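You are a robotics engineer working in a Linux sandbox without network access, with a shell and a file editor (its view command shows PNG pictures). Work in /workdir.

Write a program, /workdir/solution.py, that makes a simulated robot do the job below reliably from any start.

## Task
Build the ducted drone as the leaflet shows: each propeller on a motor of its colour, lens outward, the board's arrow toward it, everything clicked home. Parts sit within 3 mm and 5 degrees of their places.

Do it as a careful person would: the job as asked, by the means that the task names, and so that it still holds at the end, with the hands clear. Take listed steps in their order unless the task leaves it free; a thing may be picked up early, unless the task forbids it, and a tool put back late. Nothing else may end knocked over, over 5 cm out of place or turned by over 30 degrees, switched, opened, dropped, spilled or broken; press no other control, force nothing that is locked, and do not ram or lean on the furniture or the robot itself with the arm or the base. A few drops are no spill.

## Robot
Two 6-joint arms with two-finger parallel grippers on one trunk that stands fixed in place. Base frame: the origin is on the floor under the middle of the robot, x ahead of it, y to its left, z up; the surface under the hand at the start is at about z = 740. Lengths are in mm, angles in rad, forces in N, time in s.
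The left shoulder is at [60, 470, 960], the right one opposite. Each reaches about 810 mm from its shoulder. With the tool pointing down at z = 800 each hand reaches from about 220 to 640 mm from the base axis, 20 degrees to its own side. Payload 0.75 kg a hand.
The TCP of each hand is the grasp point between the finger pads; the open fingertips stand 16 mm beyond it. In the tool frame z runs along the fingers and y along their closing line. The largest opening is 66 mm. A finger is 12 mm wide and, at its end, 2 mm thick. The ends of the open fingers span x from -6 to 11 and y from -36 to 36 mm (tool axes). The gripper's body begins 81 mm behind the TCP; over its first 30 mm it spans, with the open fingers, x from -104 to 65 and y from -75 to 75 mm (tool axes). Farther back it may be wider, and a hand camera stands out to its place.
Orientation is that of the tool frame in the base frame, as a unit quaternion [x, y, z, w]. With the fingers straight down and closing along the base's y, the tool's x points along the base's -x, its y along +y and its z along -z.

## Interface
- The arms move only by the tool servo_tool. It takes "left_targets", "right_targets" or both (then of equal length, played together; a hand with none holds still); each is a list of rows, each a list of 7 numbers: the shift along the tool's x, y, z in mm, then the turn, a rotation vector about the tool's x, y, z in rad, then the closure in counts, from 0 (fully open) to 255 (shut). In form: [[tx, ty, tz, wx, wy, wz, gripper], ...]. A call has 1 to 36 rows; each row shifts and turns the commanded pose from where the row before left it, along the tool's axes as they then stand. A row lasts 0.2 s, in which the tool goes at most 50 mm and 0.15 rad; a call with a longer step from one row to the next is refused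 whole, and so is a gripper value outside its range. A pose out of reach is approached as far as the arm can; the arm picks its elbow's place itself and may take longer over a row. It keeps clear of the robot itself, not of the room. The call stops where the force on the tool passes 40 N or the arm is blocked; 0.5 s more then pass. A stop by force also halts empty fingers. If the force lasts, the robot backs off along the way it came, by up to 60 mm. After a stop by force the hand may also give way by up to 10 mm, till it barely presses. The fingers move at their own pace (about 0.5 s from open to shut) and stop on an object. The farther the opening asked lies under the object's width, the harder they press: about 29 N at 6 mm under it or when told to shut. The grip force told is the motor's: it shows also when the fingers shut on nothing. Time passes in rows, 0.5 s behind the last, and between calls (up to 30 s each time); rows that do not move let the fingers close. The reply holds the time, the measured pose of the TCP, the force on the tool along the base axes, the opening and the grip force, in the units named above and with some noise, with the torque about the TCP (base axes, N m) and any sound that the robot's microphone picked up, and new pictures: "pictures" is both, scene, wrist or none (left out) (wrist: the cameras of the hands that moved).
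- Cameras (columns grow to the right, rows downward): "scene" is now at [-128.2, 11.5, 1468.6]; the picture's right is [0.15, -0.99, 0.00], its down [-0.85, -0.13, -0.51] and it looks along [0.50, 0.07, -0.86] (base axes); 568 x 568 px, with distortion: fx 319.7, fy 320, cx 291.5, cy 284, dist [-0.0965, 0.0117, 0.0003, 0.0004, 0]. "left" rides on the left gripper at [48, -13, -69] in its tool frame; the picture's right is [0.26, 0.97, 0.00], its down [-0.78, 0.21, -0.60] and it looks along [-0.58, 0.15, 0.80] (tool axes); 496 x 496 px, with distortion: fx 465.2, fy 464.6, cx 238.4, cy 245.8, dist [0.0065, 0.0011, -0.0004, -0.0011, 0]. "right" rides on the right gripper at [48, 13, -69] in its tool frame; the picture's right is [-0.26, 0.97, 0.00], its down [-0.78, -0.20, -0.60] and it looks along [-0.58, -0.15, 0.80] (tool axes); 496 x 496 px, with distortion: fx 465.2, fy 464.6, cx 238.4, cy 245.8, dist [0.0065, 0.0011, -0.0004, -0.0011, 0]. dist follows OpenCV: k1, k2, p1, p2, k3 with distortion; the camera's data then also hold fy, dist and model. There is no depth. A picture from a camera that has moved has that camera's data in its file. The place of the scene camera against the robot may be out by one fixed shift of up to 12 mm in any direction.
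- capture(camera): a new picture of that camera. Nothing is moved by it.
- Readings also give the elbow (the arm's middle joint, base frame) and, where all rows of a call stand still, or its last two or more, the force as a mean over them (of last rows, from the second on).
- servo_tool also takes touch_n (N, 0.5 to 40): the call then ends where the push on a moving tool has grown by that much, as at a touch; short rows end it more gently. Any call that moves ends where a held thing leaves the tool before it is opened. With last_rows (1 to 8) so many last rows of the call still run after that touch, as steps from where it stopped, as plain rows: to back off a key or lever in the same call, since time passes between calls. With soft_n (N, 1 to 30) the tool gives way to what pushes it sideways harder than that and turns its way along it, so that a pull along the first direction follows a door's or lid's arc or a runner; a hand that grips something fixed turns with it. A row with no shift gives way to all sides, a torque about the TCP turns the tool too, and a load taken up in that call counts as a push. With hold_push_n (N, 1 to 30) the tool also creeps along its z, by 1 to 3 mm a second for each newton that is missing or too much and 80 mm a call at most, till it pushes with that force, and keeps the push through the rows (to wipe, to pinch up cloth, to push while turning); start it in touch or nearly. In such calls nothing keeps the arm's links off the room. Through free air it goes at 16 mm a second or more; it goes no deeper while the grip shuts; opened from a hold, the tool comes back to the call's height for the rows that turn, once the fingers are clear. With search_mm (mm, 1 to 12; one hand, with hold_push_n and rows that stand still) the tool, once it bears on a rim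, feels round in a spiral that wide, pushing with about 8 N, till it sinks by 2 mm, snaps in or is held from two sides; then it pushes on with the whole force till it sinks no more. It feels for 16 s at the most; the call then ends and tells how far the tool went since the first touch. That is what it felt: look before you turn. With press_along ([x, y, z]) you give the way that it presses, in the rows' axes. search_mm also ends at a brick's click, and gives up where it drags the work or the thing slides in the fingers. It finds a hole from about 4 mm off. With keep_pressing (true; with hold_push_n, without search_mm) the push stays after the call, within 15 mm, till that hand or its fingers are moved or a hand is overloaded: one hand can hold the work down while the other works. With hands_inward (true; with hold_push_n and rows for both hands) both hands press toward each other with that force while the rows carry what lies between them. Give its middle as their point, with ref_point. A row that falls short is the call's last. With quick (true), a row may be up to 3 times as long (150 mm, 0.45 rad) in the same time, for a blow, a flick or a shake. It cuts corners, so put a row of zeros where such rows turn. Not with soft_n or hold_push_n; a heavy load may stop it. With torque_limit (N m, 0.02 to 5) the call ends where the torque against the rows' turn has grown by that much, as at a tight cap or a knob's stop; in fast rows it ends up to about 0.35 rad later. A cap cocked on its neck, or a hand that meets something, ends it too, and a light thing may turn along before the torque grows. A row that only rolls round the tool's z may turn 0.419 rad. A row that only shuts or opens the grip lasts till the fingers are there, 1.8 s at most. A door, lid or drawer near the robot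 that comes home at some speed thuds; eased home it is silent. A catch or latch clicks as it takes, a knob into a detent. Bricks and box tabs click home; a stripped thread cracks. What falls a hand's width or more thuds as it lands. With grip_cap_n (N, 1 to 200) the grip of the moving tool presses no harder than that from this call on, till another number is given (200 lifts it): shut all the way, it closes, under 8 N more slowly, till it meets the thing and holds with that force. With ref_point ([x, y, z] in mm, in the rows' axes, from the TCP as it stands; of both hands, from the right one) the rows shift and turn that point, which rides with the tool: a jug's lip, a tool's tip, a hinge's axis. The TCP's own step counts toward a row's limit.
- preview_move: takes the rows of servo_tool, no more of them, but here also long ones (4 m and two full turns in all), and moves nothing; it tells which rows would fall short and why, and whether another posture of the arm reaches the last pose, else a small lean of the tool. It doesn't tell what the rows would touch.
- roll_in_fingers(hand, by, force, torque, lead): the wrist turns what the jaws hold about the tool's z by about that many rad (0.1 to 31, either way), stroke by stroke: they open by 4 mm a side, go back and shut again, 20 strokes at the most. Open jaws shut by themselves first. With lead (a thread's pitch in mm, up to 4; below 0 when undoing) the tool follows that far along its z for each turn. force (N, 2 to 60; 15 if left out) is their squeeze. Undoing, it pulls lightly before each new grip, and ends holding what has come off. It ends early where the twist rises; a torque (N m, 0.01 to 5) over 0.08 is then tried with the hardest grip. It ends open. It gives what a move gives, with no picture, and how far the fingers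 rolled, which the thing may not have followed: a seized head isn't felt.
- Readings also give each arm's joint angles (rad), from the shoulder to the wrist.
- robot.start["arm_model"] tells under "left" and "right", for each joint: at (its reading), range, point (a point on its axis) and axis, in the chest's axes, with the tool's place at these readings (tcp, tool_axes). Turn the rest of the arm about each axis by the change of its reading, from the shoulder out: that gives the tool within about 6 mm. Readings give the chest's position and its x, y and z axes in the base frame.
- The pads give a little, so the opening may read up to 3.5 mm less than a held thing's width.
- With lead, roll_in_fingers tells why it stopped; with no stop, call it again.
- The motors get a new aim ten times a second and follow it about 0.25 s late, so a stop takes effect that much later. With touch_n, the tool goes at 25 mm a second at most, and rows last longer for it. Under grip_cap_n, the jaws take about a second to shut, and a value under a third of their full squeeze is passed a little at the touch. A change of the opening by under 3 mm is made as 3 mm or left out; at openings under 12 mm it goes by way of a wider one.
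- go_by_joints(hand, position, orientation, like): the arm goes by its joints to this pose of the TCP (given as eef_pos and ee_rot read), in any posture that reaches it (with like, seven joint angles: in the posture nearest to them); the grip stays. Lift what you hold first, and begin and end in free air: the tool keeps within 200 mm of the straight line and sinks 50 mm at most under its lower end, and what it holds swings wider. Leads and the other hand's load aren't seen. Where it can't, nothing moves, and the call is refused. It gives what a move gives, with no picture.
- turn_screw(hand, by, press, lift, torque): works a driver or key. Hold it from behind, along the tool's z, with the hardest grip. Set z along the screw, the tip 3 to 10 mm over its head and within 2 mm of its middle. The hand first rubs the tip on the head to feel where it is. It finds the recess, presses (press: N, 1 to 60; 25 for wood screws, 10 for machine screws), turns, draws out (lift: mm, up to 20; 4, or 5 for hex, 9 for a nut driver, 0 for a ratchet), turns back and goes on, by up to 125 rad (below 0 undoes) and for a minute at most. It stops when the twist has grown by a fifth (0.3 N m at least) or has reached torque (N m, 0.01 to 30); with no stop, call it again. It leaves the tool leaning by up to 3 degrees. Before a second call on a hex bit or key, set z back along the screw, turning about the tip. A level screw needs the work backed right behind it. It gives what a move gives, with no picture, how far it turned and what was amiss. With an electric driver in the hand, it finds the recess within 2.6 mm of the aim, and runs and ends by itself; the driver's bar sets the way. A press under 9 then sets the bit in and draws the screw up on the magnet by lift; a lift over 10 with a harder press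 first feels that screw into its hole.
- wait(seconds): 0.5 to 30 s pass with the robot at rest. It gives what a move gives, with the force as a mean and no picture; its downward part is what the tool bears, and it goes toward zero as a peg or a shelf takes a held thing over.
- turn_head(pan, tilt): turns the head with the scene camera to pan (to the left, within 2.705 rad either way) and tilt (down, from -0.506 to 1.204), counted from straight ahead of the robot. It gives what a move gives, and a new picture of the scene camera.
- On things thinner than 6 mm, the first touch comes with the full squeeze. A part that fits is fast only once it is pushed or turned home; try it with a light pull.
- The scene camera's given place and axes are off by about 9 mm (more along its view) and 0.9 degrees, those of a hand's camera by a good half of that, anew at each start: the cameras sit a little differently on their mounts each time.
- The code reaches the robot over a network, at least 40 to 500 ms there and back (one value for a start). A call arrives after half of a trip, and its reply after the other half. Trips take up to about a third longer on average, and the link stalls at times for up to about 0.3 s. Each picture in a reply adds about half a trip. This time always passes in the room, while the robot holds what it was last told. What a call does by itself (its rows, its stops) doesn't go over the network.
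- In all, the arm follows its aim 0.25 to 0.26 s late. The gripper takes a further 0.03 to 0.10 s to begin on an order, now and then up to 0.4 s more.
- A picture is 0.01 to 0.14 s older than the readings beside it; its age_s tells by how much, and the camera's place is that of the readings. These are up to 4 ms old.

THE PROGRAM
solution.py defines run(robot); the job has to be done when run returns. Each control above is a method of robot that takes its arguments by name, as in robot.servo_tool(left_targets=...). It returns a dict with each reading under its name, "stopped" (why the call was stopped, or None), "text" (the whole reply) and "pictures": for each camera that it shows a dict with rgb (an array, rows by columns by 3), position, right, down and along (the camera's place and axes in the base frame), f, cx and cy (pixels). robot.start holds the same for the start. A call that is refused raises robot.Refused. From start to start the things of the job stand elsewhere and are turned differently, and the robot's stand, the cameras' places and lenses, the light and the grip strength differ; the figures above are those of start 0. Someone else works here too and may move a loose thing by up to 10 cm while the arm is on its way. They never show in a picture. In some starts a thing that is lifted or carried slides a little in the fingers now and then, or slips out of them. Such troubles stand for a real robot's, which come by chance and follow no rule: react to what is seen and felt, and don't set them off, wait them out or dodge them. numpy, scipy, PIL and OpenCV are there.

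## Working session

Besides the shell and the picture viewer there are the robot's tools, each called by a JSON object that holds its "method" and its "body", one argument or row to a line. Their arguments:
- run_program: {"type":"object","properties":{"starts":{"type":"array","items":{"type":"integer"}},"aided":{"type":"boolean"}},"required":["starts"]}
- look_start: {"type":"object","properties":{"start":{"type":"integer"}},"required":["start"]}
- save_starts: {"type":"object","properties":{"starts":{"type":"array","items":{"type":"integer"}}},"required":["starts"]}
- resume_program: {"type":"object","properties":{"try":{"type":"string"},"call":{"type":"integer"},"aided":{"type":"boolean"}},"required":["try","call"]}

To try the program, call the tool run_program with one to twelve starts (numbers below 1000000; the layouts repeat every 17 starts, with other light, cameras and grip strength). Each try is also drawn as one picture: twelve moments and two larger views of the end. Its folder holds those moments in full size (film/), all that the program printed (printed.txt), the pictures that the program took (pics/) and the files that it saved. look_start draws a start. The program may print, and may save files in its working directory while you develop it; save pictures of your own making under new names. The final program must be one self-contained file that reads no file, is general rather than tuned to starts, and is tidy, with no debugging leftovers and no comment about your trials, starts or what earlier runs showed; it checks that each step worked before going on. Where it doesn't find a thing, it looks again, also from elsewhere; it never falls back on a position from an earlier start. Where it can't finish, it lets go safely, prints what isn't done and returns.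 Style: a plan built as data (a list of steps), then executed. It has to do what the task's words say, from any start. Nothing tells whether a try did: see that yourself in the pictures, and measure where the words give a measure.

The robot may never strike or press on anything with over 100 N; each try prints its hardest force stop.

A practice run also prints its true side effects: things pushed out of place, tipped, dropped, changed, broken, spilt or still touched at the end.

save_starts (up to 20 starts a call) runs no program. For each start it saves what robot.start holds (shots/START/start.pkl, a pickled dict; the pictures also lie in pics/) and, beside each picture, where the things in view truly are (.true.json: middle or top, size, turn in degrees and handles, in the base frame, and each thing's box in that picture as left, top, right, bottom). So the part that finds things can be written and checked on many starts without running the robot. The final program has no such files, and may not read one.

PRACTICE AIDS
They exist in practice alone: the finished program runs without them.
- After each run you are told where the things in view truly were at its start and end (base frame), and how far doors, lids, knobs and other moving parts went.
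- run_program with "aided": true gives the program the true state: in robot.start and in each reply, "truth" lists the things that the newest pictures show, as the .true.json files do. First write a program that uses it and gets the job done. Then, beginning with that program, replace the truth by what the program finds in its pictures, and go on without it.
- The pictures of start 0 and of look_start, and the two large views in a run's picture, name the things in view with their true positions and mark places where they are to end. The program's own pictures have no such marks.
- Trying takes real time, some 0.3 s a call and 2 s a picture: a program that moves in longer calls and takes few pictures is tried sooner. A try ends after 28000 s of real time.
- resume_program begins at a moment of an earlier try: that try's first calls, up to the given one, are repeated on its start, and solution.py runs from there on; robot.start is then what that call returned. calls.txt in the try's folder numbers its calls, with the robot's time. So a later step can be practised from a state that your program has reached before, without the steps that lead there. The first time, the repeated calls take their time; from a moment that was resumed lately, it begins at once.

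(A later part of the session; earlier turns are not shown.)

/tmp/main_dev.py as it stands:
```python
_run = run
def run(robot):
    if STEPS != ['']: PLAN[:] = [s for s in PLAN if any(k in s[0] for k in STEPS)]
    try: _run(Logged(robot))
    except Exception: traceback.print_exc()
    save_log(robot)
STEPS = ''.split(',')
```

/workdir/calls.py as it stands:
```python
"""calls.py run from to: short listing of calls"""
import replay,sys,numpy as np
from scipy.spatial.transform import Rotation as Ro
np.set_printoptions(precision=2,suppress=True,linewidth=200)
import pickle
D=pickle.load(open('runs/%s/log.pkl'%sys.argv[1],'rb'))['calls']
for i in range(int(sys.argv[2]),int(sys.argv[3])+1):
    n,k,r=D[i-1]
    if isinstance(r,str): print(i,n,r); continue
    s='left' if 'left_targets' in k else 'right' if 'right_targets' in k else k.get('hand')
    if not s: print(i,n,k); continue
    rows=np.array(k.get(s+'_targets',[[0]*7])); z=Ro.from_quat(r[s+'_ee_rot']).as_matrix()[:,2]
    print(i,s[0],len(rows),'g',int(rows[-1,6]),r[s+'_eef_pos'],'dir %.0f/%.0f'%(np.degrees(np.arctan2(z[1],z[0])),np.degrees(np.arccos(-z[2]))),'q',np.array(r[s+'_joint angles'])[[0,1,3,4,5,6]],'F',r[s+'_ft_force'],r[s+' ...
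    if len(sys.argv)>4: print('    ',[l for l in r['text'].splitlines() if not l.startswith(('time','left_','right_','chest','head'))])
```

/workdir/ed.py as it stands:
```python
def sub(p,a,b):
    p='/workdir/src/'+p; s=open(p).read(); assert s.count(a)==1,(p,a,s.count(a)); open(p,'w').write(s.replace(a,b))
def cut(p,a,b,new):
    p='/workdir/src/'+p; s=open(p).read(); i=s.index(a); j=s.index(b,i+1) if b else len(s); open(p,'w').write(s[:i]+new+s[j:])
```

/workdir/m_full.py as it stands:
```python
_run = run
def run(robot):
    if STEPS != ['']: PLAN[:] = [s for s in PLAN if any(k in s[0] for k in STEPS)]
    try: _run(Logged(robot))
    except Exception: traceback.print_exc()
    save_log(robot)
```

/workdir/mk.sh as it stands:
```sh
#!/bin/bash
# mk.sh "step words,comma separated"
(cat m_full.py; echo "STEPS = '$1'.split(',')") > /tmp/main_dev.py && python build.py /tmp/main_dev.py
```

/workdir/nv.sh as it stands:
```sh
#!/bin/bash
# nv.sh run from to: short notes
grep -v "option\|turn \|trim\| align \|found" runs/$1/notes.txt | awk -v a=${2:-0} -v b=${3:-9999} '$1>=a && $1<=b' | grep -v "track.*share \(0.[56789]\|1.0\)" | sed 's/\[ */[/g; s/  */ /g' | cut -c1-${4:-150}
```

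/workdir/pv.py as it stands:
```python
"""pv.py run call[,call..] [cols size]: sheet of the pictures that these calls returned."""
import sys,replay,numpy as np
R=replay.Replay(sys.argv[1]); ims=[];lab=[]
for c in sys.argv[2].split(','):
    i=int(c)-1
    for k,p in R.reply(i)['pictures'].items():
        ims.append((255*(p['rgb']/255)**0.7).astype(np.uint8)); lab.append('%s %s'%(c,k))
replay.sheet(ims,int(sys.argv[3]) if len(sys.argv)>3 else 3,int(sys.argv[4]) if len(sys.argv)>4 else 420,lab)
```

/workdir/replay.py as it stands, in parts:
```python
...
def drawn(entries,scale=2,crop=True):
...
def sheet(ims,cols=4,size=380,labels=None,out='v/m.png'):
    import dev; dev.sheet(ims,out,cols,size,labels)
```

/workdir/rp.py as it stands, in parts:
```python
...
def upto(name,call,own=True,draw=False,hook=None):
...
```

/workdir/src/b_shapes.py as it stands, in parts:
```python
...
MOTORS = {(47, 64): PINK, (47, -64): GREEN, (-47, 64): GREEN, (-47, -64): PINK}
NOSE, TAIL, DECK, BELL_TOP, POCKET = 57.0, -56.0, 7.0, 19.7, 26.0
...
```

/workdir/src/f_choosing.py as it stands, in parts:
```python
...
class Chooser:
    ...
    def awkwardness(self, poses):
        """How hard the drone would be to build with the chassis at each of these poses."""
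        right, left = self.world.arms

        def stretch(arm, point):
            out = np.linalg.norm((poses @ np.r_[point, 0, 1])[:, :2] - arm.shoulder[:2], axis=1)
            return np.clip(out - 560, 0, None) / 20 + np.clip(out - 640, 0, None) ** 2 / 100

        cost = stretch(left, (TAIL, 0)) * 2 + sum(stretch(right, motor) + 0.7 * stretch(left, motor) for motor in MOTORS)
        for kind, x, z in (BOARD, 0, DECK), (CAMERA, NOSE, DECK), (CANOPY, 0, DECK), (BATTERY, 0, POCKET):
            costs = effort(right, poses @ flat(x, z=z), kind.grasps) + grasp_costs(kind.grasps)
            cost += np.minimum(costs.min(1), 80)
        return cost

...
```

```bash
cd /workdir; cat > e1.py <<'E'
from ed import *
sub('f_choosing.py', '''        cost = stretch(left, (TAIL, 0)) * 2 + sum(stretch(right, motor) + 0.7 * stretch(left, motor) for motor in MOTORS)
''', '''        cost = sum(stretch(right, motor) + 0.7 * stretch(left, motor) for motor in MOTORS)
        cost += 2 * stretch(left, (TAIL, 0))
''')
E
python e1.py; ./mk.sh ""
```

```text
(no output)
```

{"method": "run_program", "body": {
  "starts": [78,79,80,81,82,83,84,85,86,87,88,89]
}}

```text
start 78: the program ran to its end; ended at 802 s after 345 calls; force stops 0; side effects: none; picture: runs/026_start78/film.png
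truly, at the start (base frame, mm): ducted drone chassis middle [467.0, 12.0, 753.0], turned -94.0 degrees; flight board middle [404.0, -200.0, 756.0], turned -90.0 degrees; duct middle [338.0, 374.0, 757.0], turned 6.0 degrees; small green propeller middle [288.0, -210.0, 758.0], turned -90.0 degrees; duct middle [460.0, 361.0, 757.0], turned -90.0 degrees; small pink propeller middle [336.0, -210.0, 758.0], turned -90.0 degrees; duct middle [342.0, 264.0, 757.0], turned 176.0 degrees; small pink propeller middle [288.0, -314.0, 758.0], turned -90.0 degrees; duct middle [461.0, 243.0, 757.0], turned -90.0 degrees; small green propeller middle [336.0, -314.0, 758.0], turned -90.0 degrees; nose camera middle [431.0, -345.0, 758.0], turned -105.0 degrees; tail antenna middle [309.0, -148.0, 752.0], turned -4.0 degrees; canopy middle [484.0, -214.0, 758.0], turned -90.0 degrees; clip-in battery middle [590.0, -172.0, 752.0], turned 32.0 degrees; small parts tray middle [400.0, -262.0, 749.0], turned -90.0 degrees; duct tray middle [401.0, 302.0, 745.0], turned -90.0 degrees
truly, at the end (base frame, mm): ducted drone chassis middle [314.0, -9.0, 753.0], turned -78.0 degrees; duct middle [373.0, -62.0, 759.0], turned -111.0 degrees; small green propeller middle [373.0, -62.0, 764.0], turned -123.0 degrees; duct middle [281.0, -81.0, 759.0], turned 115.0 degrees; small pink propeller middle [281.0, -81.0, 764.0], turned -125.0 degrees; duct middle [348.0, 63.0, 759.0], turned 100.0 degrees; small pink propeller middle [348.0, 63.0, 764.0], turned 56.0 degrees; duct middle [256.0, 44.0, 759.0], turned 25.0 degrees; small green propeller middle [256.0, 44.0, 764.0], turned -168.0 degrees; nose camera middle [255.0, -21.0, 760.0], turned -78.0 degrees; tail antenna middle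 [369.0, 2.0, 775.0], turned 157.0 degrees; canopy middle [314.0, -9.0, 760.0], turned -79.0 degrees; clip-in battery middle [314.0, -9.0, 778.0], turned 102.0 degrees; duct tray middle [401.0, 302.0, 745.0], turned -90.0 degrees; small parts tray middle [400.0, -262.0, 749.0], turned -90.0 degrees
The drone is built.

start 79: the program ran to its end; ended at 805 s after 320 calls; force stops 1, the hardest at 40 N; side effects: none; picture: runs/026_start79/film.png
truly, at the start (base frame, mm): ducted drone chassis middle [568.0, 27.0, 753.0], turned -82.0 degrees; flight board middle [500.0, -213.0, 756.0], turned -92.0 degrees; duct middle [435.0, 375.0, 757.0], turned -96.0 degrees; small green propeller middle [384.0, -219.0, 758.0], turned -92.0 degrees; duct middle [548.0, 382.0, 757.0], turned 7.0 degrees; small pink propeller middle [432.0, -220.0, 758.0], turned -92.0 degrees; duct middle [424.0, 257.0, 757.0], turned -96.0 degrees; small pink propeller middle [381.0, -323.0, 758.0], turned -92.0 degrees; duct middle [541.0, 246.0, 757.0], turned -96.0 degrees; small green propeller middle [429.0, -324.0, 758.0], turned -92.0 degrees; nose camera middle [495.0, -300.0, 758.0], turned 125.0 degrees; tail antenna middle [429.0, -139.0, 748.0], turned -83.0 degrees; canopy middle [599.0, -211.0, 758.0], turned 91.0 degrees; clip-in battery middle [588.0, -303.0, 757.0], turned -19.0 degrees; small parts tray middle [494.0, -274.0, 749.0], turned -92.0 degrees; duct tray middle [488.0, 310.0, 745.0], turned -96.0 degrees
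truly, at the end (base frame, mm): ducted drone chassis middle [390.0, -24.0, 753.0], turned -81.0 degrees; duct middle [435.0, 375.0, 757.0], turned -96.0 degrees; small green propeller middle [388.0, -219.0, 758.0], turned -92.0 degrees; duct middle [548.0, 382.0, 757.0], turned 7.0 degrees; small pink propeller middle [353.0, -95.0, 764.0], turned -128.0 degrees; duct middle [424.0, 257.0, 757.0], turned -96.0 degrees; small pink propeller middle [385.0, -323.0, 758.0], turned -92.0 degrees; duct middle [541.0, 246.0, 757.0], turned -96.0 degrees; small green propeller middle [329.0, 56.0, 749.0], turned -166.0 degrees; nose camera middle [330.0, -34.0, 760.0], turned -82.0 degrees; tail antenna middle [445.0, -16.0, 775.0], turned -22.0 degrees; canopy middle [390.0, -25.0, 760.0], turned 99.0 degrees; clip-in battery middle [590.0, -303.0, 757.0], turned -18.0 degrees; duct tray middle [488.0, 310.0, 745.0], turned -96.0 degrees; small parts tray middle [498.0, -275.0, 749.0], turned -92.0 degrees
39 Setback on the way to slide the chassis within easy reach: the chassis is not where it was
109 Setback on the way to fit the flight board: the flight board does not go into its seat
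284 Setback on the way to fit green propeller 1: the green propeller 1 is not where it was
289 Setback on the way to fit green propeller 1: no hand can take the green propeller 1
294 Setback on the way to fit green propeller 1: no hand can take the green propeller 1
299 Setback on the way to fit green propeller 1: no hand can take the green propeller 1
304 Setback on the way to fit green propeller 1: no hand can take the green propeller 1
309 Setback on the way to fit green propeller 1: no hand can take the green propeller 1
314 Setback on the way to fit green propeller 1: no hand can take the green propeller 1
319 Setback on the way to fit green propeller 1: no hand can take the green propeller 1
Not done: fit green propeller 1; fit green propeller 2; fit pink propeller 2; fit duct 1; fit duct 2; fit duct 3; fit duct 4; fit the battery

start 80: the program ran to its end; ended at 804 s after 337 calls; force stops 0; side effects: none; picture: runs/026_start80/film.png
truly, at the start (base frame, mm): ducted drone chassis middle [499.0, -38.0, 753.0], turned 180.0 degrees; flight board middle [454.0, -250.0, 756.0], turned -90.0 degrees; duct middle [367.0, 283.0, 757.0], turned -75.0 degrees; small green propeller middle [338.0, -260.0, 758.0], turned -90.0 degrees; duct middle [482.0, 313.0, 757.0], turned -75.0 degrees; small pink propeller middle [386.0, -260.0, 758.0], turned -90.0 degrees; duct middle [398.0, 169.0, 757.0], turned -75.0 degrees; small pink propeller middle [338.0, -364.0, 758.0], turned -90.0 degrees; duct middle [512.0, 199.0, 757.0], turned -75.0 degrees; small green propeller middle [386.0, -364.0, 758.0], turned -90.0 degrees; nose camera middle [502.0, -310.0, 758.0], turned -69.0 degrees; tail antenna middle [512.0, -437.0, 748.0],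 turned -97.0 degrees; canopy middle [537.0, -245.0, 758.0], turned 77.0 degrees; clip-in battery middle [660.0, -268.0, 752.0], turned -15.0 degrees; small parts tray middle [450.0, -312.0, 749.0], turned -90.0 degrees; duct tray middle [440.0, 241.0, 745.0], turned -75.0 degrees
truly, at the end (base frame, mm): ducted drone chassis middle [347.0, -7.0, 753.0], turned 178.0 degrees; duct middle [281.0, -52.0, 759.0], turned 175.0 degrees; small green propeller middle [281.0, -52.0, 764.0], turned -122.0 degrees; duct middle [284.0, 42.0, 759.0], turned -49.0 degrees; small pink propeller middle [284.0, 42.0, 764.0], turned -123.0 degrees; duct middle [409.0, -56.0, 759.0], turned 148.0 degrees; small pink propeller middle [409.0, -56.0, 764.0], turned -138.0 degrees; duct middle [412.0, 38.0, 759.0], turned -179.0 degrees; small green propeller middle [412.0, 38.0, 764.0], turned -122.0 degrees; nose camera middle [348.0, 54.0, 760.0], turned 178.0 degrees; tail antenna middle [344.0, -63.0, 775.0], turned -44.0 degrees; canopy middle [346.0, -7.0, 760.0], turned 178.0 degrees; clip-in battery middle [346.0, -7.0, 778.0], turned -2.0 degrees; small parts tray middle [449.0, -312.0, 749.0], turned -90.0 degrees; duct tray middle [440.0, 241.0, 745.0], turned -75.0 degrees
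303 Setback on the way to fit the battery: the right arm was stopped: stopped in row 6 (right hand): the held thing left the tool; the commanded pose is now the measured one
The drone is built.

start 81: the program ran to its end; ended at 977 s after 356 calls; force stops 0; side effects: none; picture: runs/026_start81/film.png
truly, at the start (base frame, mm): ducted drone chassis middle [532.0, 47.0, 753.0], turned 16.0 degrees; flight board middle [454.0, -150.0, 756.0], turned -90.0 degrees; duct middle [378.0, 394.0, 757.0], turned -87.0 degrees; small green propeller middle [338.0, -160.0, 758.0], turned -90.0 degrees; duct middle [496.0, 400.0, 757.0], turned -87.0 degrees; small pink propeller middle [386.0, -160.0, 758.0], turned -90.0 degrees; duct middle [384.0, 276.0, 757.0], turned -87.0 degrees; small pink propeller middle [338.0, -264.0, 758.0], turned -90.0 degrees; duct middle [502.0, 282.0, 757.0], turned -87.0 degrees; small green propeller middle [386.0, -264.0, 758.0], turned -90.0 degrees; nose camera middle [468.0, -219.0, 758.0], turned -110.0 degrees; tail antenna middle [293.0, -111.0, 748.0], turned 175.0 degrees; canopy middle [534.0, -164.0, 758.0], turned -90.0 degrees; clip-in battery middle [713.0, -215.0, 752.0], turned 16.0 degrees; small parts tray middle [450.0, -212.0, 749.0], turned -90.0 degrees; duct tray middle [440.0, 338.0, 745.0], turned -87.0 degrees
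truly, at the end (base frame, mm): ducted drone chassis middle [348.0, 15.0, 753.0], turned 1.0 degrees; duct middle [411.0, 63.0, 759.0], turned 151.0 degrees; small green propeller middle [411.0, 63.0, 764.0], turned -119.0 degrees; duct middle [413.0, -31.0, 759.0], turned 135.0 degrees; small pink propeller middle [413.0, -31.0, 764.0], turned -135.0 degrees; duct middle [283.0, 61.0, 759.0], turned -29.0 degrees; small pink propeller middle [283.0, 61.0, 764.0], turned -120.0 degrees; duct middle [285.0, -33.0, 759.0], turned 155.0 degrees; small green propeller middle [285.0, -33.0, 764.0], turned -118.0 degrees; nose camera middle [349.0, -46.0, 760.0], turned 1.0 degrees; tail antenna middle [347.0, 71.0, 775.0], turned 128.0 degrees; canopy middle [348.0, 15.0, 760.0], turned 1.0 degrees; clip-in battery middle [348.0, 15.0, 778.0], turned 0.0 degrees; duct tray middle [440.0, 338.0, 745.0], turned -87.0 degrees; small parts tray middle [451.0, -212.0, 749.0], turned -90.0 degrees
The drone is built.

start 82: the program ran to its end; ended at 809 s after 331 calls; force stops 0; side effects: none; picture: runs/026_start82/film.png
truly, at the start (base frame, mm): ducted drone chassis middle [481.0, -10.0, 753.0], turned -99.0 degrees; flight board middle [454.0, -200.0, 756.0], turned -90.0 degrees; duct middle [387.0, 328.0, 757.0], turned -87.0 degrees; small green propeller middle [338.0, -210.0, 758.0], turned -90.0 degrees; duct middle [505.0, 333.0, 757.0], turned -87.0 degrees; small pink propeller middle [386.0, -210.0, 758.0], turned -90.0 degrees; duct middle [372.0, 209.0, 757.0], turned -117.0 degrees; small pink propeller middle [338.0, -314.0, 758.0], turned -90.0 degrees; duct middle [510.0, 216.0, 757.0], turned -87.0 degrees; small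 green propeller middle [386.0, -314.0, 758.0], turned -90.0 degrees; nose camera middle [282.0, -271.0, 753.0], turned -144.0 degrees; tail antenna middle [474.0, -387.0, 748.0], turned -111.0 degrees; canopy middle [541.0, -290.0, 758.0], turned -37.0 degrees; clip-in battery middle [711.0, -300.0, 752.0], turned 111.0 degrees; small parts tray middle [450.0, -262.0, 749.0], turned -90.0 degrees; duct tray middle [448.0, 272.0, 745.0], turned -87.0 degrees
truly, at the end (base frame, mm): ducted drone chassis middle [375.0, -2.0, 753.0], turned -71.0 degrees; duct middle [440.0, -47.0, 759.0], turned 157.0 degrees; small green propeller middle [440.0, -47.0, 764.0], turned -130.0 degrees; duct middle [351.0, -78.0, 759.0], turned -148.0 degrees; small pink propeller middle [351.0, -78.0, 764.0], turned -132.0 degrees; duct middle [398.0, 74.0, 759.0], turned -176.0 degrees; small pink propeller middle [398.0, 74.0, 764.0], turned -132.0 degrees; duct middle [309.0, 43.0, 759.0], turned -109.0 degrees; small green propeller middle [309.0, 43.0, 764.0], turned -115.0 degrees; nose camera middle [317.0, -22.0, 760.0], turned -71.0 degrees; tail antenna middle [428.0, 16.0, 775.0], turned -80.0 degrees; canopy middle [375.0, -2.0, 760.0], turned -71.0 degrees; clip-in battery middle [375.0, -2.0, 779.0], turned 110.0 degrees; small parts tray middle [450.0, -262.0, 749.0], turned -90.0 degrees; duct tray middle [448.0, 272.0, 745.0], turned -87.0 degrees
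The drone is built.

start 83: the program ran to its end; ended at 1316 s after 255 calls; force stops 0; side effects: none; picture: runs/026_start83/film.png
truly, at the start (base frame, mm): ducted drone chassis middle [516.0, 13.0, 753.0], turned 163.0 degrees; flight board middle [445.0, -198.0, 756.0], turned -88.0 degrees; duct middle [392.0, 411.0, 757.0], turned -94.0 degrees; small green propeller middle [330.0, -213.0, 758.0], turned -88.0 degrees; duct middle [509.0, 403.0, 757.0], turned -94.0 degrees; small pink propeller middle [378.0, -211.0, 758.0], turned -88.0 degrees; duct middle [384.0, 293.0, 757.0], turned -94.0 degrees; small pink propeller middle [334.0, -317.0, 758.0], turned -88.0 degrees; duct middle [501.0, 285.0, 757.0], turned -94.0 degrees; small green propeller middle [382.0, -315.0, 758.0], turned -88.0 degrees; nose camera middle [444.0, -264.0, 758.0], turned -88.0 degrees; tail antenna middle [454.0, -302.0, 753.0], turned 11.0 degrees; canopy middle [651.0, -228.0, 753.0], turned -167.0 degrees; clip-in battery middle [528.0, -263.0, 757.0], turned 129.0 degrees; small parts tray middle [444.0, -260.0, 749.0], turned -88.0 degrees; duct tray middle [446.0, 348.0, 745.0], turned -94.0 degrees
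truly, at the end (base frame, mm): ducted drone chassis middle [351.0, 11.0, 753.0], turned 161.0 degrees; duct middle [392.0, 411.0, 757.0], turned -94.0 degrees; small green propeller middle [292.0, -79.0, 744.0], turned -118.0 degrees; duct middle [509.0, 403.0, 757.0], turned -94.0 degrees; small pink propeller middle [305.0, 76.0, 764.0], turned -125.0 degrees; duct middle [384.0, 293.0, 757.0], turned -94.0 degrees; small pink propeller middle [334.0, -317.0, 758.0], turned -88.0 degrees; duct middle [501.0, 285.0, 757.0], turned -94.0 degrees; small green propeller middle [427.0, 35.0, 764.0], turned -122.0 degrees; nose camera middle [370.0, 69.0, 760.0], turned 161.0 degrees; tail antenna middle [333.0, -42.0, 775.0], turned -81.0 degrees; canopy middle [351.0, 11.0, 760.0], turned 161.0 degrees; clip-in battery middle [528.0, -263.0, 757.0], turned 129.0 degrees; duct tray middle [446.0, 348.0, 745.0], turned -94.0 degrees; small parts tray middle [443.0, -260.0, 749.0], turned -87.0 degrees
73 Setback on the way to fit the canopy: the canopy is not where it was
189 Setback on the way to fit green propeller 2: the chassis is not where it was
197 Setback on the way to fit green propeller 2: the chassis is not where it was
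208 Setback on the way to fit green propeller 2: the chassis is not where it was
216 Setback on the way to fit green propeller 2: the chassis is not where it was
225 Setback on the way to fit green propeller 2: the chassis is not where it was
233 Setback on the way to fit green propeller 2: the chassis is not where it was
241 Setback on the way to fit green propeller 2: the chassis is not where it was
249 Setback on the way to fit green propeller 2: the chassis is not where it was
Not done: fit green propeller 2; fit pink propeller 2; fit duct 1; fit duct 2; fit duct 3; fit duct 4; fit the battery

start 84: the program ran to its end; ended at 799 s after 334 calls; force stops 0; side effects: none; picture: runs/026_start84/film.png
truly, at the start (base frame, mm): ducted drone chassis middle [455.0, 94.0, 753.0], turned -98.0 degrees; flight board middle [404.0, -100.0, 756.0], turned -90.0 degrees; duct middle [316.0, 435.0, 757.0], turned 81.0 degrees; small green propeller middle [288.0, -110.0, 758.0], turned -90.0 degrees; duct middle [450.0, 419.0, 757.0], turned -88.0 degrees; small pink propeller middle [336.0, -110.0, 758.0], turned -90.0 degrees; duct middle [336.0, 297.0, 757.0], turned -88.0 degrees; small pink propeller middle [288.0, -214.0, 758.0], turned -90.0 degrees; duct middle [454.0, 301.0, 757.0], turned -88.0 degrees; small green propeller middle [336.0, -214.0, 758.0], turned -90.0 degrees; nose camera middle [242.0, -288.0, 753.0], turned 7.0 degrees; tail antenna middle [455.0, -158.0, 753.0], turned -47.0 degrees; canopy middle [484.0, -114.0, 758.0], turned -90.0 degrees; clip-in battery middle [609.0, -136.0, 752.0], turned -8.0 degrees; small parts tray middle [400.0, -162.0, 749.0], turned -90.0 degrees; duct tray middle [393.0, 358.0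, 745.0], turned -88.0 degrees
truly, at the end (base frame, mm): ducted drone chassis middle [328.0, 77.0, 753.0], turned -68.0 degrees; duct middle [395.0, 35.0, 759.0], turned -2.0 degrees; small green propeller middle [395.0, 35.0, 764.0], turned -128.0 degrees; duct middle [308.0, 0.0, 759.0], turned -145.0 degrees; small pink propeller middle [308.0, 0.0, 764.0], turned -129.0 degrees; duct middle [348.0, 153.0, 759.0], turned -170.0 degrees; small pink propeller middle [348.0, 153.0, 764.0], turned -114.0 degrees; duct middle [260.0, 119.0, 759.0], turned 6.0 degrees; small green propeller middle [260.0, 119.0, 764.0], turned -68.0 degrees; nose camera middle [271.0, 54.0, 760.0], turned -68.0 degrees; tail antenna middle [380.0, 97.0, 775.0], turned -45.0 degrees; canopy middle [328.0, 77.0, 760.0], turned -68.0 degrees; clip-in battery middle [328.0, 77.0, 778.0], turned 113.0 degrees; duct tray middle [393.0, 358.0, 745.0], turned -88.0 degrees; small parts tray middle [400.0, -162.0, 749.0], turned -90.0 degrees
228 Setback on the way to fit duct 2: the duct 2 is not where it was
The drone is built.

start 85: the program ran to its end; ended at 821 s after 322 calls; force stops 0; side effects: none; picture: runs/026_start85/film.png
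truly, at the start (base frame, mm): ducted drone chassis middle [485.0, 48.0, 753.0], turned -91.0 degrees; flight board middle [445.0, -141.0, 756.0], turned -90.0 degrees; duct middle [401.0, 405.0, 757.0], turned -107.0 degrees; small green propeller middle [330.0, -151.0, 758.0], turned -90.0 degrees; duct middle [514.0, 371.0, 757.0], turned -107.0 degrees; small pink propeller middle [378.0, -151.0, 758.0], turned -90.0 degrees; duct middle [367.0, 293.0, 757.0], turned -107.0 degrees; small pink propeller middle [330.0, -255.0, 758.0], turned -90.0 degrees; duct middle [480.0, 258.0, 757.0], turned -107.0 degrees; small green propeller middle [378.0, -255.0, 758.0], turned -90.0 degrees; nose camera middle [442.0, -207.0, 758.0], turned -90.0 degrees; tail antenna middle [295.0, -133.0, 753.0], turned 77.0 degrees; canopy middle [519.0, -172.0, 758.0], turned 88.0 degrees; clip-in battery middle [552.0, -239.0, 757.0], turned -164.0 degrees; small parts tray middle [442.0, -203.0, 749.0], turned -90.0 degrees; duct tray middle [441.0, 332.0, 745.0], turned -107.0 degrees
truly, at the end (base frame, mm): ducted drone chassis middle [328.0, 29.0, 753.0], turned -90.0 degrees; duct middle [375.0, -35.0, 759.0], turned 148.0 degrees; small green propeller middle [375.0, -35.0, 764.0], turned -119.0 degrees; duct middle [281.0, -35.0, 759.0], turned -16.0 degrees; small pink propeller middle [281.0, -35.0, 764.0], turned -120.0 degrees; duct middle [375.0, 93.0, 759.0], turned -137.0 degrees; small pink propeller middle [375.0, 93.0, 764.0], turned -123.0 degrees; duct middle [281.0, 93.0, 759.0], turned -20.0 degrees; small green propeller middle [281.0, 93.0, 764.0], turned -104.0 degrees; nose camera middle [268.0, 29.0, 760.0], turned -90.0 degrees; tail antenna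 middle [384.0, 29.0, 775.0], turned 103.0 degrees; canopy middle [328.0, 29.0, 760.0], turned 90.0 degrees; clip-in battery middle [328.0, 29.0, 778.0], turned 90.0 degrees; duct tray middle [441.0, 332.0, 745.0], turned -107.0 degrees; small parts tray middle [442.0, -203.0, 749.0], turned -90.0 degrees
The drone is built.

start 86: the program ran to its end; ended at 809 s after 323 calls; force stops 0; side effects: none; picture: runs/026_start86/film.png
truly, at the start (base frame, mm): ducted drone chassis middle [432.0, 104.0, 753.0], turned -92.0 degrees; flight board middle [416.0, -102.0, 756.0], turned -98.0 degrees; duct middle [335.0, 424.0, 757.0], turned -92.0 degrees; small green propeller middle [300.0, -95.0, 758.0], turned -98.0 degrees; duct middle [446.0, 413.0, 757.0], turned 167.0 degrees; small pink propeller middle [347.0, -102.0, 758.0], turned -98.0 degrees; duct middle [335.0, 286.0, 757.0], turned 173.0 degrees; small pink propeller middle [285.0, -198.0, 758.0], turned -98.0 degrees; duct middle [448.0, 301.0, 757.0], turned -92.0 degrees; small green propeller middle [333.0, -205.0, 758.0], turned -98.0 degrees; nose camera middle [410.0, -188.0, 758.0], turned 128.0 degrees; tail antenna middle [388.0, -32.0, 748.0], turned 101.0 degrees; canopy middle [481.0, -162.0, 758.0], turned -6.0 degrees; clip-in battery middle [499.0, -244.0, 757.0], turned 88.0 degrees; small parts tray middle [403.0, -163.0, 749.0], turned -98.0 degrees; duct tray middle [392.0, 363.0, 745.0], turned -92.0 degrees
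truly, at the end (base frame, mm): ducted drone chassis middle [344.0, 85.0, 753.0], turned -45.0 degrees; duct middle [266.0, 96.0, 759.0], turned -76.0 degrees; small green propeller middle [423.0, 73.0, 764.0], turned -44.0 degrees; duct middle [356.0, 6.0, 759.0], turned 108.0 degrees; small pink propeller middle [356.0, 6.0, 764.0], turned -121.0 degrees; duct middle [332.0, 163.0, 759.0], turned 144.0 degrees; small pink propeller middle [332.0, 163.0, 764.0], turned -121.0 degrees; duct middle [423.0, 73.0, 759.0], turned -76.0 degrees; small green propeller middle [266.0, 96.0, 764.0], turned -74.0 degrees; nose camera middle [301.0, 41.0, 760.0], turned -45.0 degrees; tail antenna middle [384.0, 124.0, 775.0], turned 48.0 degrees; canopy middle [344.0, 85.0, 760.0], turned -45.0 degrees; clip-in battery middle [344.0, 84.0, 778.0], turned 135.0 degrees; duct tray middle [392.0, 362.0, 745.0], turned -92.0 degrees; small parts tray middle [403.0, -163.0, 749.0], turned -98.0 degrees
The drone is built.

start 87: the program ran to its end; ended at 860 s after 331 calls; force stops 0; side effects: none; picture: runs/026_start87/film.png
truly, at the start (base frame, mm): ducted drone chassis middle [426.0, 54.0, 753.0], turned -81.0 degrees; flight board middle [403.0, -160.0, 756.0], turned -93.0 degrees; duct middle [338.0, 418.0, 757.0], turned -95.0 degrees; small green propeller middle [287.0, -164.0, 758.0], turned -93.0 degrees; duct middle [455.0, 408.0, 757.0], turned -95.0 degrees; small pink propeller middle [335.0, -167.0, 758.0], turned -93.0 degrees; duct middle [311.0, 300.0, 757.0], turned -118.0 degrees; small pink propeller middle [282.0, -268.0, 758.0], turned -93.0 degrees; duct middle [445.0, 291.0, 757.0], turned -95.0 degrees; small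 green propeller middle [330.0, -270.0, 758.0], turned -93.0 degrees; nose camera middle [454.0, -275.0, 758.0], turned -175.0 degrees; tail antenna middle [348.0, -91.0, 748.0], turned -87.0 degrees; canopy middle [498.0, -165.0, 758.0], turned -135.0 degrees; clip-in battery middle [570.0, -286.0, 752.0], turned -55.0 degrees; small parts tray middle [396.0, -222.0, 749.0], turned -93.0 degrees; duct tray middle [392.0, 355.0, 745.0], turned -95.0 degrees
truly, at the end (base frame, mm): ducted drone chassis middle [322.0, 33.0, 753.0], turned -81.0 degrees; duct middle [378.0, -24.0, 759.0], turned 150.0 degrees; small green propeller middle [378.0, -24.0, 764.0], turned -126.0 degrees; duct middle [285.0, -38.0, 759.0], turned -129.0 degrees; small pink propeller middle [285.0, -38.0, 764.0], turned -112.0 degrees; duct middle [359.0, 103.0, 759.0], turned 174.0 degrees; small pink propeller middle [359.0, 103.0, 764.0], turned 36.0 degrees; duct middle [266.0, 89.0, 759.0], turned 0.0 degrees; small green propeller middle [266.0, 89.0, 764.0], turned -110.0 degrees; nose camera middle [262.0, 24.0, 760.0], turned -81.0 degrees; tail antenna middle [378.0, 41.0, 775.0], turned 139.0 degrees; canopy middle [322.0, 33.0, 760.0], turned -81.0 degrees; clip-in battery middle [323.0, 33.0, 779.0], turned -81.0 degrees; duct tray middle [392.0, 355.0, 745.0], turned -95.0 degrees; small parts tray middle [394.0, -223.0, 749.0], turned -93.0 degrees
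43 Setback on the way to fit the nose camera: the nose camera is not where it was
The drone is built.

start 88: the program ran to its end; ended at 810 s after 343 calls; force stops 0; side effects: none; picture: runs/026_start88/film.png
truly, at the start (base frame, mm): ducted drone chassis middle [553.0, 49.0, 753.0], turned 21.0 degrees; flight board middle [485.0, -157.0, 756.0], turned -79.0 degrees; duct middle [436.0, 411.0, 757.0], turned -95.0 degrees; small green propeller middle [373.0, -187.0, 758.0], turned -79.0 degrees; duct middle [553.0, 400.0, 757.0], turned -95.0 degrees; small pink propeller middle [420.0, -179.0, 758.0], turned -79.0 degrees; duct middle [438.0, 286.0, 757.0], turned -100.0 degrees; small pink propeller middle [392.0, -290.0, 758.0], turned -79.0 degrees; duct middle [542.0, 282.0, 757.0], turned -95.0 degrees; small green propeller middle [439.0, -281.0, 758.0], turned -79.0 degrees; nose camera middle [527.0, -118.0, 758.0], turned 107.0 degrees; tail antenna middle [469.0, -111.0, 754.0], turned 51.0 degrees; canopy middle [566.0, -155.0, 758.0], turned -79.0 degrees; clip-in battery middle [612.0, -266.0, 757.0], turned -125.0 degrees; small parts tray middle [493.0, -218.0, 749.0], turned -79.0 degrees
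truly, at the end (base frame, mm): ducted drone chassis middle [378.0, -13.0, 753.0], turned 22.0 degrees; duct middle [420.0, 55.0, 759.0], turned 169.0 degrees; small green propeller middle [420.0, 55.0, 764.0], turned -113.0 degrees; duct middle [455.0, -32.0, 759.0], turned 136.0 degrees; small pink propeller middle [302.0, 7.0, 764.0], turned -114.0 degrees; duct middle [302.0, 7.0, 759.0], turned -139.0 degrees; small pink propeller middle [455.0, -32.0, 764.0], turned -144.0 degrees; duct middle [337.0, -80.0, 759.0], turned -161.0 degrees; small green propeller middle [337.0, -80.0, 764.0], turned -127.0 degrees; nose camera middle [401.0, -69.0, 760.0], turned 21.0 degrees; tail antenna middle [358.0, 39.0, 775.0], turned -176.0 degrees; canopy middle [378.0, -13.0, 760.0], turned 22.0 degrees; clip-in battery middle [378.0, -13.0, 778.0], turned 22.0 degrees; duct tray middle [489.0, 347.0, 745.0], turned -95.0 degrees; small parts tray middle [492.0, -218.0, 749.0], turned -79.0 degrees
The drone is built.

start 89: the program ran to its end; ended at 1083 s after 382 calls; force stops 0; side effects: none; picture: runs/026_start89/film.png
truly, at the start (base frame, mm): ducted drone chassis middle [519.0, -21.0, 753.0], turned 26.0 degrees; flight board middle [441.0, -230.0, 756.0], turned -91.0 degrees; duct middle [361.0, 316.0, 757.0], turned 38.0 degrees; small green propeller middle [325.0, -238.0, 758.0], turned -91.0 degrees; duct middle [495.0, 318.0, 757.0], turned -89.0 degrees; small pink propeller middle [373.0, -239.0, 758.0], turned -91.0 degrees; duct middle [379.0, 197.0, 757.0], turned -89.0 degrees; small pink propeller middle [324.0, -342.0, 758.0], turned -91.0 degrees; duct middle [497.0, 200.0, 757.0], turned -89.0 degrees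; small green propeller middle [372.0, -343.0, 758.0], turned -91.0 degrees; nose camera middle [478.0, -295.0, 758.0], turned -31.0 degrees; tail antenna middle [382.0, -411.0, 752.0], turned -72.0 degrees; canopy middle [641.0, -245.0, 753.0], turned -173.0 degrees; clip-in battery middle [529.0, -275.0, 757.0], turned -1.0 degrees; small parts tray middle [437.0, -291.0, 749.0], turned -91.0 degrees; duct tray middle [437.0, 257.0, 745.0], turned -89.0 degrees
truly, at the end (base frame, mm): ducted drone chassis middle [337.0, -14.0, 753.0], turned -3.0 degrees; duct middle [271.0, -58.0, 759.0], turned -104.0 degrees; small green propeller middle [404.0, 29.0, 764.0], turned -122.0 degrees; duct middle [398.0, -65.0, 759.0], turned 99.0 degrees; small pink propeller middle [398.0, -65.0, 764.0], turned -125.0 degrees; duct middle [404.0, 29.0, 759.0], turned 177.0 degrees; small pink propeller middle [276.0, 36.0, 764.0], turned -109.0 degrees; duct middle [276.0, 36.0, 759.0], turned -31.0 degrees; small green propeller middle [271.0, -58.0, 764.0], turned -123.0 degrees; nose camera middle [334.0, -75.0, 760.0], turned -3.0 degrees; tail antenna middle [340.0, 41.0, 775.0], turned 121.0 degrees; canopy middle [337.0, -14.0, 760.0], turned 177.0 degrees; clip-in battery middle [337.0, -15.0, 778.0], turned -3.0 degrees; small parts tray middle [436.0, -292.0, 749.0], turned -91.0 degrees; duct tray middle [437.0, 257.0, 745.0], turned -89.0 degrees
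The drone is built.
```

```bash
cd /workdir; ./nv.sh 026_start79 30 112 130 | grep -v "track" | head -60; echo ...; ./nv.sh 026_start79 236 296 140
```

```text
 31 ASTRAY right
 39 SETBACK the chassis is not where it was 
 43 workplace (390.0 -40.0 740.0) yaw -173.9 tilt 0.0 left cost 38 from 946 free 7
 48 grip chassis gap 17.40 off [0.2 0.26 0.26 0.76 -0.39 -0.76]
 52 STEP fit the flight board time 168
 52 taking flight board 1.75 right
 57 grip flight board gap 26.40 off [-0.15 0.16 0.19 1.36 -1.01 1.26]
 61 went to 19.00 [-0.71 0.57 0.04 -2.85 -2.53 17.49] [-2.7 -3.2 2. ]
 64 went to 0.00 [-0.02 -0.38 0.03 1.29 -0.68 10.69] [-4.5 -6.6 4.6]
 65 went to 0.00 [-0.17 -0.14 0.09 0.96 -0.75 7.94] [1. 0. 10.3]
 66 went to 0.00 [-0.18 -0.08 -0.07 0.91 -0.72 7.9 ] [-8. -8.7 14.3]
 67 went to 0.00 [-0.14 0.05 -0.12 0.88 -0.75 7.91] [-8.5 -9.7 13.6]
 68 went to 0.00 [-0.12 0.1 -0.1 0.87 -0.75 7.93] [-10.8 -13.5 13.9]
 70 went to 19.00 [-0.48 0.5 0. -1.56 -2.06 18.76] [4.6 5.1 -2.8]
 71 went to 0.00 [0.2 -0.19 0.03 0.98 0.55 7.91] [-3. -3.3 3.1]
 72 went to 0.00 [-0.14 0.22 -0.1 -0.07 -0.46 7.89] [-8.9 -9.6 18.3]
 73 went to 0.00 [-0.08 0.16 -0.11 -0.09 -0.46 7.92] [-8.2 -9.2 14.2]
 74 went to 0.00 [-0.13 0.22 -0.12 -0.12 -0.47 7.89] [-4. -3.1 17.4]
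 75 went to 0.00 [-0.1 0.18 -0.14 -0.14 -0.49 7.94] [-12.1 -14.6 14.8]
 77 went to 19.00 [-0.33 0.25 0.24 -1.64 -1.55 15.8 ] [-7. -9.6 1.3]
 78 went to 0.00 [-0.31 0.23 0.37 -1.35 -1.93 10.85] [0.9 -0.5 4.2]
 80 went to 19.00 [-0.49 0.52 -0.11 -2.15 -1.8 17.37] [7.2 9.6 -3. ]
 81 went to 0.00 [-0.07 0.13 -0.19 -0.13 -0.57 10.67] [-3.8 -6.7 5. ]
 82 went to 0.00 [-0.16 0.22 -0.07 -0.66 -0.54 10.46] [-2.5 -3.6 8. ]
 83 went to 0.00 [-0.12 0.32 -0.05 -1.08 -0.14 7.91] [-0.5 -1.9 7.2]
 84 went to 0.00 [-0.18 0.37 -0.06 -1.1 -0.17 7.91] [-2.7 -5.3 14.8]
 85 went to 0.00 [-0.21 0.34 -0.11 -1.12 -0.18 7.93] [-8.1 -11.9 12.8]
 87 went to 19.00 [-0.28 0.3 -0.05 0.14 -0.18 18.68] [-8.1 -9.4 1.6]
 92 went to 0.00 [-0.12 0.11 -0.08 0.1 0.41 10.77] [0.7 2.3 1.9]
 93 went to 0.00 [-0.24 0.07 -0.11 -1.02 -0.25 8.55] [-6.3 -7.3 4.3]
 94 went to 0.00 [-0.7 0.5 0.12 -2.64 -2.17 8.37] [-4.1 -6.3 9.4]
 95 went to 0.00 [-0.6 0.86 0.13 -3. -2.6 8.3 ] [-2. -3.9 12.7]
 96 went to 0.00 [-0.71 0.77 0.06 -2.99 -2.7 8.2 ] [1.3 1.3 12.1]
 98 went to 19.00 [-0.42 0.34 0.04 -1.75 -1.53 17.62] [7.3 9. -3.1]
 99 went to 0.00 [0.13 -0.23 0.02 1.12 1.26 8.44] [1. -1.3 4.9]
100 went to 0.00 [-0.25 0.26 -0.11 0.41 -1.66 8.34] [-10.5 -14.1 13.4]
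101 went to 0.00 [-0.37 0.43 -0.12 0.38 -1.62 8.32] [-8. -7.9 12.5]
102 went to 0.00 [-0.53 0.56 -0.13 0.35 -1.59 8.26] [-7.3 -7.9 13.5]
103 went to 0.00 [-0.32 0.18 -0.1 0.33 -1.6 8.16] [-10. -11. 10.1]
109 SETBACK the flight board does not go into its seat 
...
241 went to 0.00 [-0.25 -0.41 -0.07 -0.65 0.11 5.66] [-1.5 -3. 3.3]
242 went to 0.00 [-0.01 -0.24 -0.08 0.18 -0.17 5.53] [-7.9 -9.5 9.7]
243 went to 0.00 [0.12 -0.46 -0.1 1.32 -0.72 5.4 ] [-6.3 -8.2 10.7]
245 went to 15.00 [-0.2 -0.8 0.13 2.31 1.28 13.33] [5.4 6.7 -3. ]
248 went to 0.00 [-1.07 -0.51 -0.32 -0.79 0.17 4.98] [1.8 1.7 5.5]
249 went to 0.00 [0.03 -0.3 -0.36 0.5 -0.22 4.89] [-8.5 -9.3 11.1]
250 pressed 11 [352.6 -97.91 766.69] [3.7 5. 18.5] 8.60
251 pressed 17 [352.62 -98.04 766.52] [6.7 7.1 23.8] 8.60
252 pressed 23 [352.38 -98.5 766.33] [7.9 12.2 26.8] 8.60
259 TEXT heard: snap
259 pressed 11 [355.04 -101.13 775.48] [2.6 3.4 20.3] 0.00
262 checked [-0.04 -0.13 -0. 0.02 -0.09 -0.17]
262 STEP fit green propeller 1 time 657
262 taking green propeller 1 2.40 right
268 grip green propeller 1 gap 8.70 off [0.22 0.46 0.31 0.2 0.91 -0.09]
272 went to 15.00 [-0.07 -0.34 -0.43 1.81 1.02 10.6 ] [2.1 3.4 2.5]
275 went to 0.00 [-0.59 0.28 -0.08 -0.56 -0.34 4.96] [0.3 1. 4.1]
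276 went to 0.00 [0.03 0.34 0.04 -0.45 -0.32 4.71] [-0.1 1.7 17.2]
277 pressed 11 [335.69 28.64 767.05] [-6.9 -10.7 18.2] 8.70
278 pressed 17 [335.8 28.85 766.89] [1.6 4.3 25.2] 8.70
279 pressed 23 [335.84 28.89 766.67] [5.5 10.2 30.3] 8.70
284 track left green propeller 1 share 0.11 hits 9 odd 4.3 blur 10/3 [-0.32 0.2 0.01 -2.49 -3.5 -1.38] (334.2 28.5 767.9) yaw 22.7 tilt 1.0
284 track left green propeller 1 share 0.09 hits 6 odd 1.6 blur 17/5 [-0.16 0.11 0.07 -2.44 -3.82 -1.75] (333.8 28.8 768.0) yaw 22.6 tilt 1.
284 SETBACK the green propeller 1 is not where it was 
288 taking green propeller 1 inf None
288 prepare green propeller 1 inf None
289 SETBACK no hand can take the green propeller 1 
293 taking green propeller 1 inf None
293 prepare green propeller 1 inf None
294 SETBACK no hand can take the green propeller 1 
```

```bash
cd /workdir; awk '$1>=186 && $1<=197' runs/026_start83/notes.txt | grep -v "option\|trim" | sed 's/\[ */[/g; s/  */ /g' | cut -c1-150
```

```text
187 track right green propeller 2 share 0.78 hits 132 odd 2.3 blur 6/5 [-0.28 -3.04 3.06 0.17 0.19 0.34] (329.4 -209.7 799.0) yaw 86.8 tilt 1.0
188 track right green propeller 2 share 0.83 hits 112 odd 0.1 blur 0/0 [-0.04 -0.12 -0.18 -0.02 -0. 0.1 ] (274.1 -14.8 795.6) yaw 56.2 tilt 0.1
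188 track right chassis share 0.53 hits 230 odd 3.5 blur 6/3 [-0.01 -0.38 0.38 1.53 1.36 0.65] (350.1 11.7 740.4) yaw 70.9 tilt 0.1
188 track right chassis share 0.54 hits 233 odd 0.5 blur 15/21 [-0.01 -0.39 0.38 1.52 1.37 0.65] (350.1 11.7 740.4) yaw 70.9 tilt 0.1
188 track right chassis share 0.54 hits 230 odd 0.1 blur 51/99 [-0.01 -0.43 0.36 1.53 1.37 0.63] (350.1 11.7 740.4) yaw 70.9 tilt 0.2
189 track right green propeller 2 share 0.76 hits 103 odd 2.2 blur 0/0 [-0.09 0.32 -0.5 -0.02 0.01 0.01] (274.8 -11.6 774.0) yaw 56.3 tilt 0.7
189 track right chassis share 0.50 hits 214 odd 0.4 blur 0/0 [0.07 -0.08 0.1 0.09 -0.08 0.29] (350.1 10.3 739.8) yaw 70.9 tilt 0.1
189 track right chassis share 0.51 hits 221 odd 0.1 blur 16/27 [0.07 -0.09 0.1 0.09 -0.08 0.29] (350.1 10.3 739.8) yaw 70.9 tilt 0.1
189 track right chassis share 0.49 hits 217 odd 0.0 blur 57/121 [0.07 -0.07 0.11 0.09 -0.08 0.31] (350.1 10.3 739.8) yaw 70.9 tilt 0.1
189 SETBACK the chassis is not where it was 
195 turn chassis [72. 13.]
195 found head chassis share 0.88 hits 94 odd 0.0 blur 3/3 [-0.02 0.19 0. 0.13 -0.32 -0.13] (350.0 11.3 740.3) yaw 71.2 tilt 0.2
195 workplace (350.0 10.0 740.0) yaw 71.2 tilt 0.0 left cost 14 from 14 free 20
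196 track right green propeller 2 share 0.82 hits 112 odd 12.7 blur 0/0 [0.22 0.79 -1.07 -0.03 0. 0.04] (274.0 -12.9 792.7) yaw 57.6 tilt 0.4
196 track right chassis share 0.54 hits 228 odd 0.1 blur 12/15 [0.01 -0.27 0.24 0.04 0.02 -0.29] (350.1 11.2 740.2) yaw 70.8 tilt 0.1
196 track right chassis share 0.54 hits 220 odd 0.1 blur 18/27 [0.01 -0.28 0.24 0.04 0.02 -0.28] (350.1 11.2 740.2) yaw 70.8 tilt 0.1
196 track right chassis share 0.53 hits 223 odd 0.0 blur 53/99 [0.01 -0.28 0.24 0.05 0.02 -0.29] (350.1 11.2 740.2) yaw 70.8 tilt 0.1
197 track right green propeller 2 share 0.73 hits 104 odd 14.0 blur 0/0 [0.17 0.85 -1.06 -0. -0.01 0.04] (275.9 -11.9 772.6) yaw 57.2 tilt 0.4
197 track right chassis share 0.49 hits 233 odd 0.1 blur 0/0 [-0. -0. -0.06 -0.09 0.14 -0.05] (350.2 11.3 740.1) yaw 70.9 tilt 0.0
197 track right chassis share 0.50 hits 230 odd 0.0 blur 16/27 [-0. -0. -0.07 -0.09 0.15 -0.03] (350.3 11.3 740.1) yaw 70.9 tilt 0.0
197 track right chassis share 0.50 hits 233 odd 0.0 blur 57/121 [-0. -0. -0.06 -0.1 0.14 -0.04] (350.2 11.3 740.1) yaw 70.9 tilt 0.0
197 SETBACK the chassis is not where it was 
```

```bash
cd /workdir; cat > t24.py <<'E'
import rp,replay,sys,numpy as np
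name,key,calls=sys.argv[1],sys.argv[2],list(map(int,sys.argv[3].split(',')))
S,b=rp.upto(name,max(calls)+1,draw=True)
E=[]
for c in calls: E+=[e for e in S.DRAW if e[0]==c and key in e[1]][:1]
replay.sheet(replay.drawn(E,crop=False),2,600,out=sys.argv[4])
E
(python t24.py 026_start83 chassis 188,189 v/a.png > /dev/null & python pv.py 026_start79 276,281,282,283,284,288,289 4 330; wait); python calls.py 026_start79 276 290 | cut -c1-160
```

```text
276 r 5 g 255 [334.3, 39.3, 775.9] dir 110/5 q [1.05 0.99 0.92 0.08 1.17 0.64] F [-0.1, 1.7, 17.2] 8.7 
277 r 5 g 255 [334.6, 39.6, 776.0] dir 107/6 q [1.05 0.99 0.93 0.08 1.16 0.64] F [-6.9, -10.7, 18.2] 8.7 
278 r 5 g 255 [334.7, 39.7, 775.9] dir 106/6 q [1.05 0.98 0.94 0.08 1.15 0.64] F [1.6, 4.3, 25.2] 8.7 
279 r 5 g 255 [334.7, 39.8, 775.7] dir 104/6 q [1.05 0.98 0.94 0.08 1.15 0.64] F [5.5, 10.2, 30.3] 8.7 
280 r 2 g 255 [336.0, 41.6, 779.9] dir 101/6 q [1.05 0.98 0.93 0.07 1.16 0.64] F [-5.9, -11.0, 0.8] 8.7 
281 r 3 g 171 [335.8, 42.4, 780.4] dir 102/6 q [1.05 0.98 0.92 0.08 1.16 0.64] F [-1.5, -3.8, 1.9] 21.7 
282 r 7 g 171 [335.4, 42.5, 806.8] dir 106/6 q [1.05 0.95 0.9  0.08 1.23 0.64] F [0.4, 0.6, -3.3] 21.7 
283 r 23 g 171 [304.0, -491.7, 1001.0] dir 34/4 q [-0.13 -0.39  2.16  0.05  1.32 -0.14] F [-0.1, 0.4, -4.2] 21.7 
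284 l 21 g 0 [340.8, 33.5, 840.2] dir 72/3 q [ 1.01  0.73  1.2  -0.04  1.25  0.08] F [2.6, -2.1, 2.6] 66.0 
285 r 1 g 171 [304.9, -493.1, 1003.9] dir 30/4 q [-0.13 -0.4   2.16  0.05  1.32 -0.15] F [1.5, 0.2, -2.2] 21.7 
286 r 3 g 171 [304.9, -493.2, 1004.0] dir 27/4 q [-0.13 -0.4   2.16  0.04  1.32 -0.14] F [1.7, 0.5, -1.1] 21.7 
287 l 1 g 0 [340.1, 34.2, 838.3] dir 75/3 q [ 1.01  0.73  1.2  -0.04  1.25  0.08] F [1.0, -0.6, 2.2] 66.0 
288 l 3 g 0 [340.0, 34.3, 838.1] dir 75/3 q [ 1.02  0.73  1.2  -0.04  1.25  0.08] F [-2.3, 5.5, 0.5] 66.0 
289 l 11 g 0 [313.0, 75.9, 840.8] dir 115/14 q [ 1.01  0.7   1.27 -0.03  1.41 -0.06] F [1.2, -2.7, 2.8] 66.0 
290 r 1 g 171 [304.8, -493.6, 1004.6] dir 27/4 q [-0.13 -0.4   2.16  0.04  1.32 -0.14] F [0.8, 0.0, -0.7] 21.7 
```

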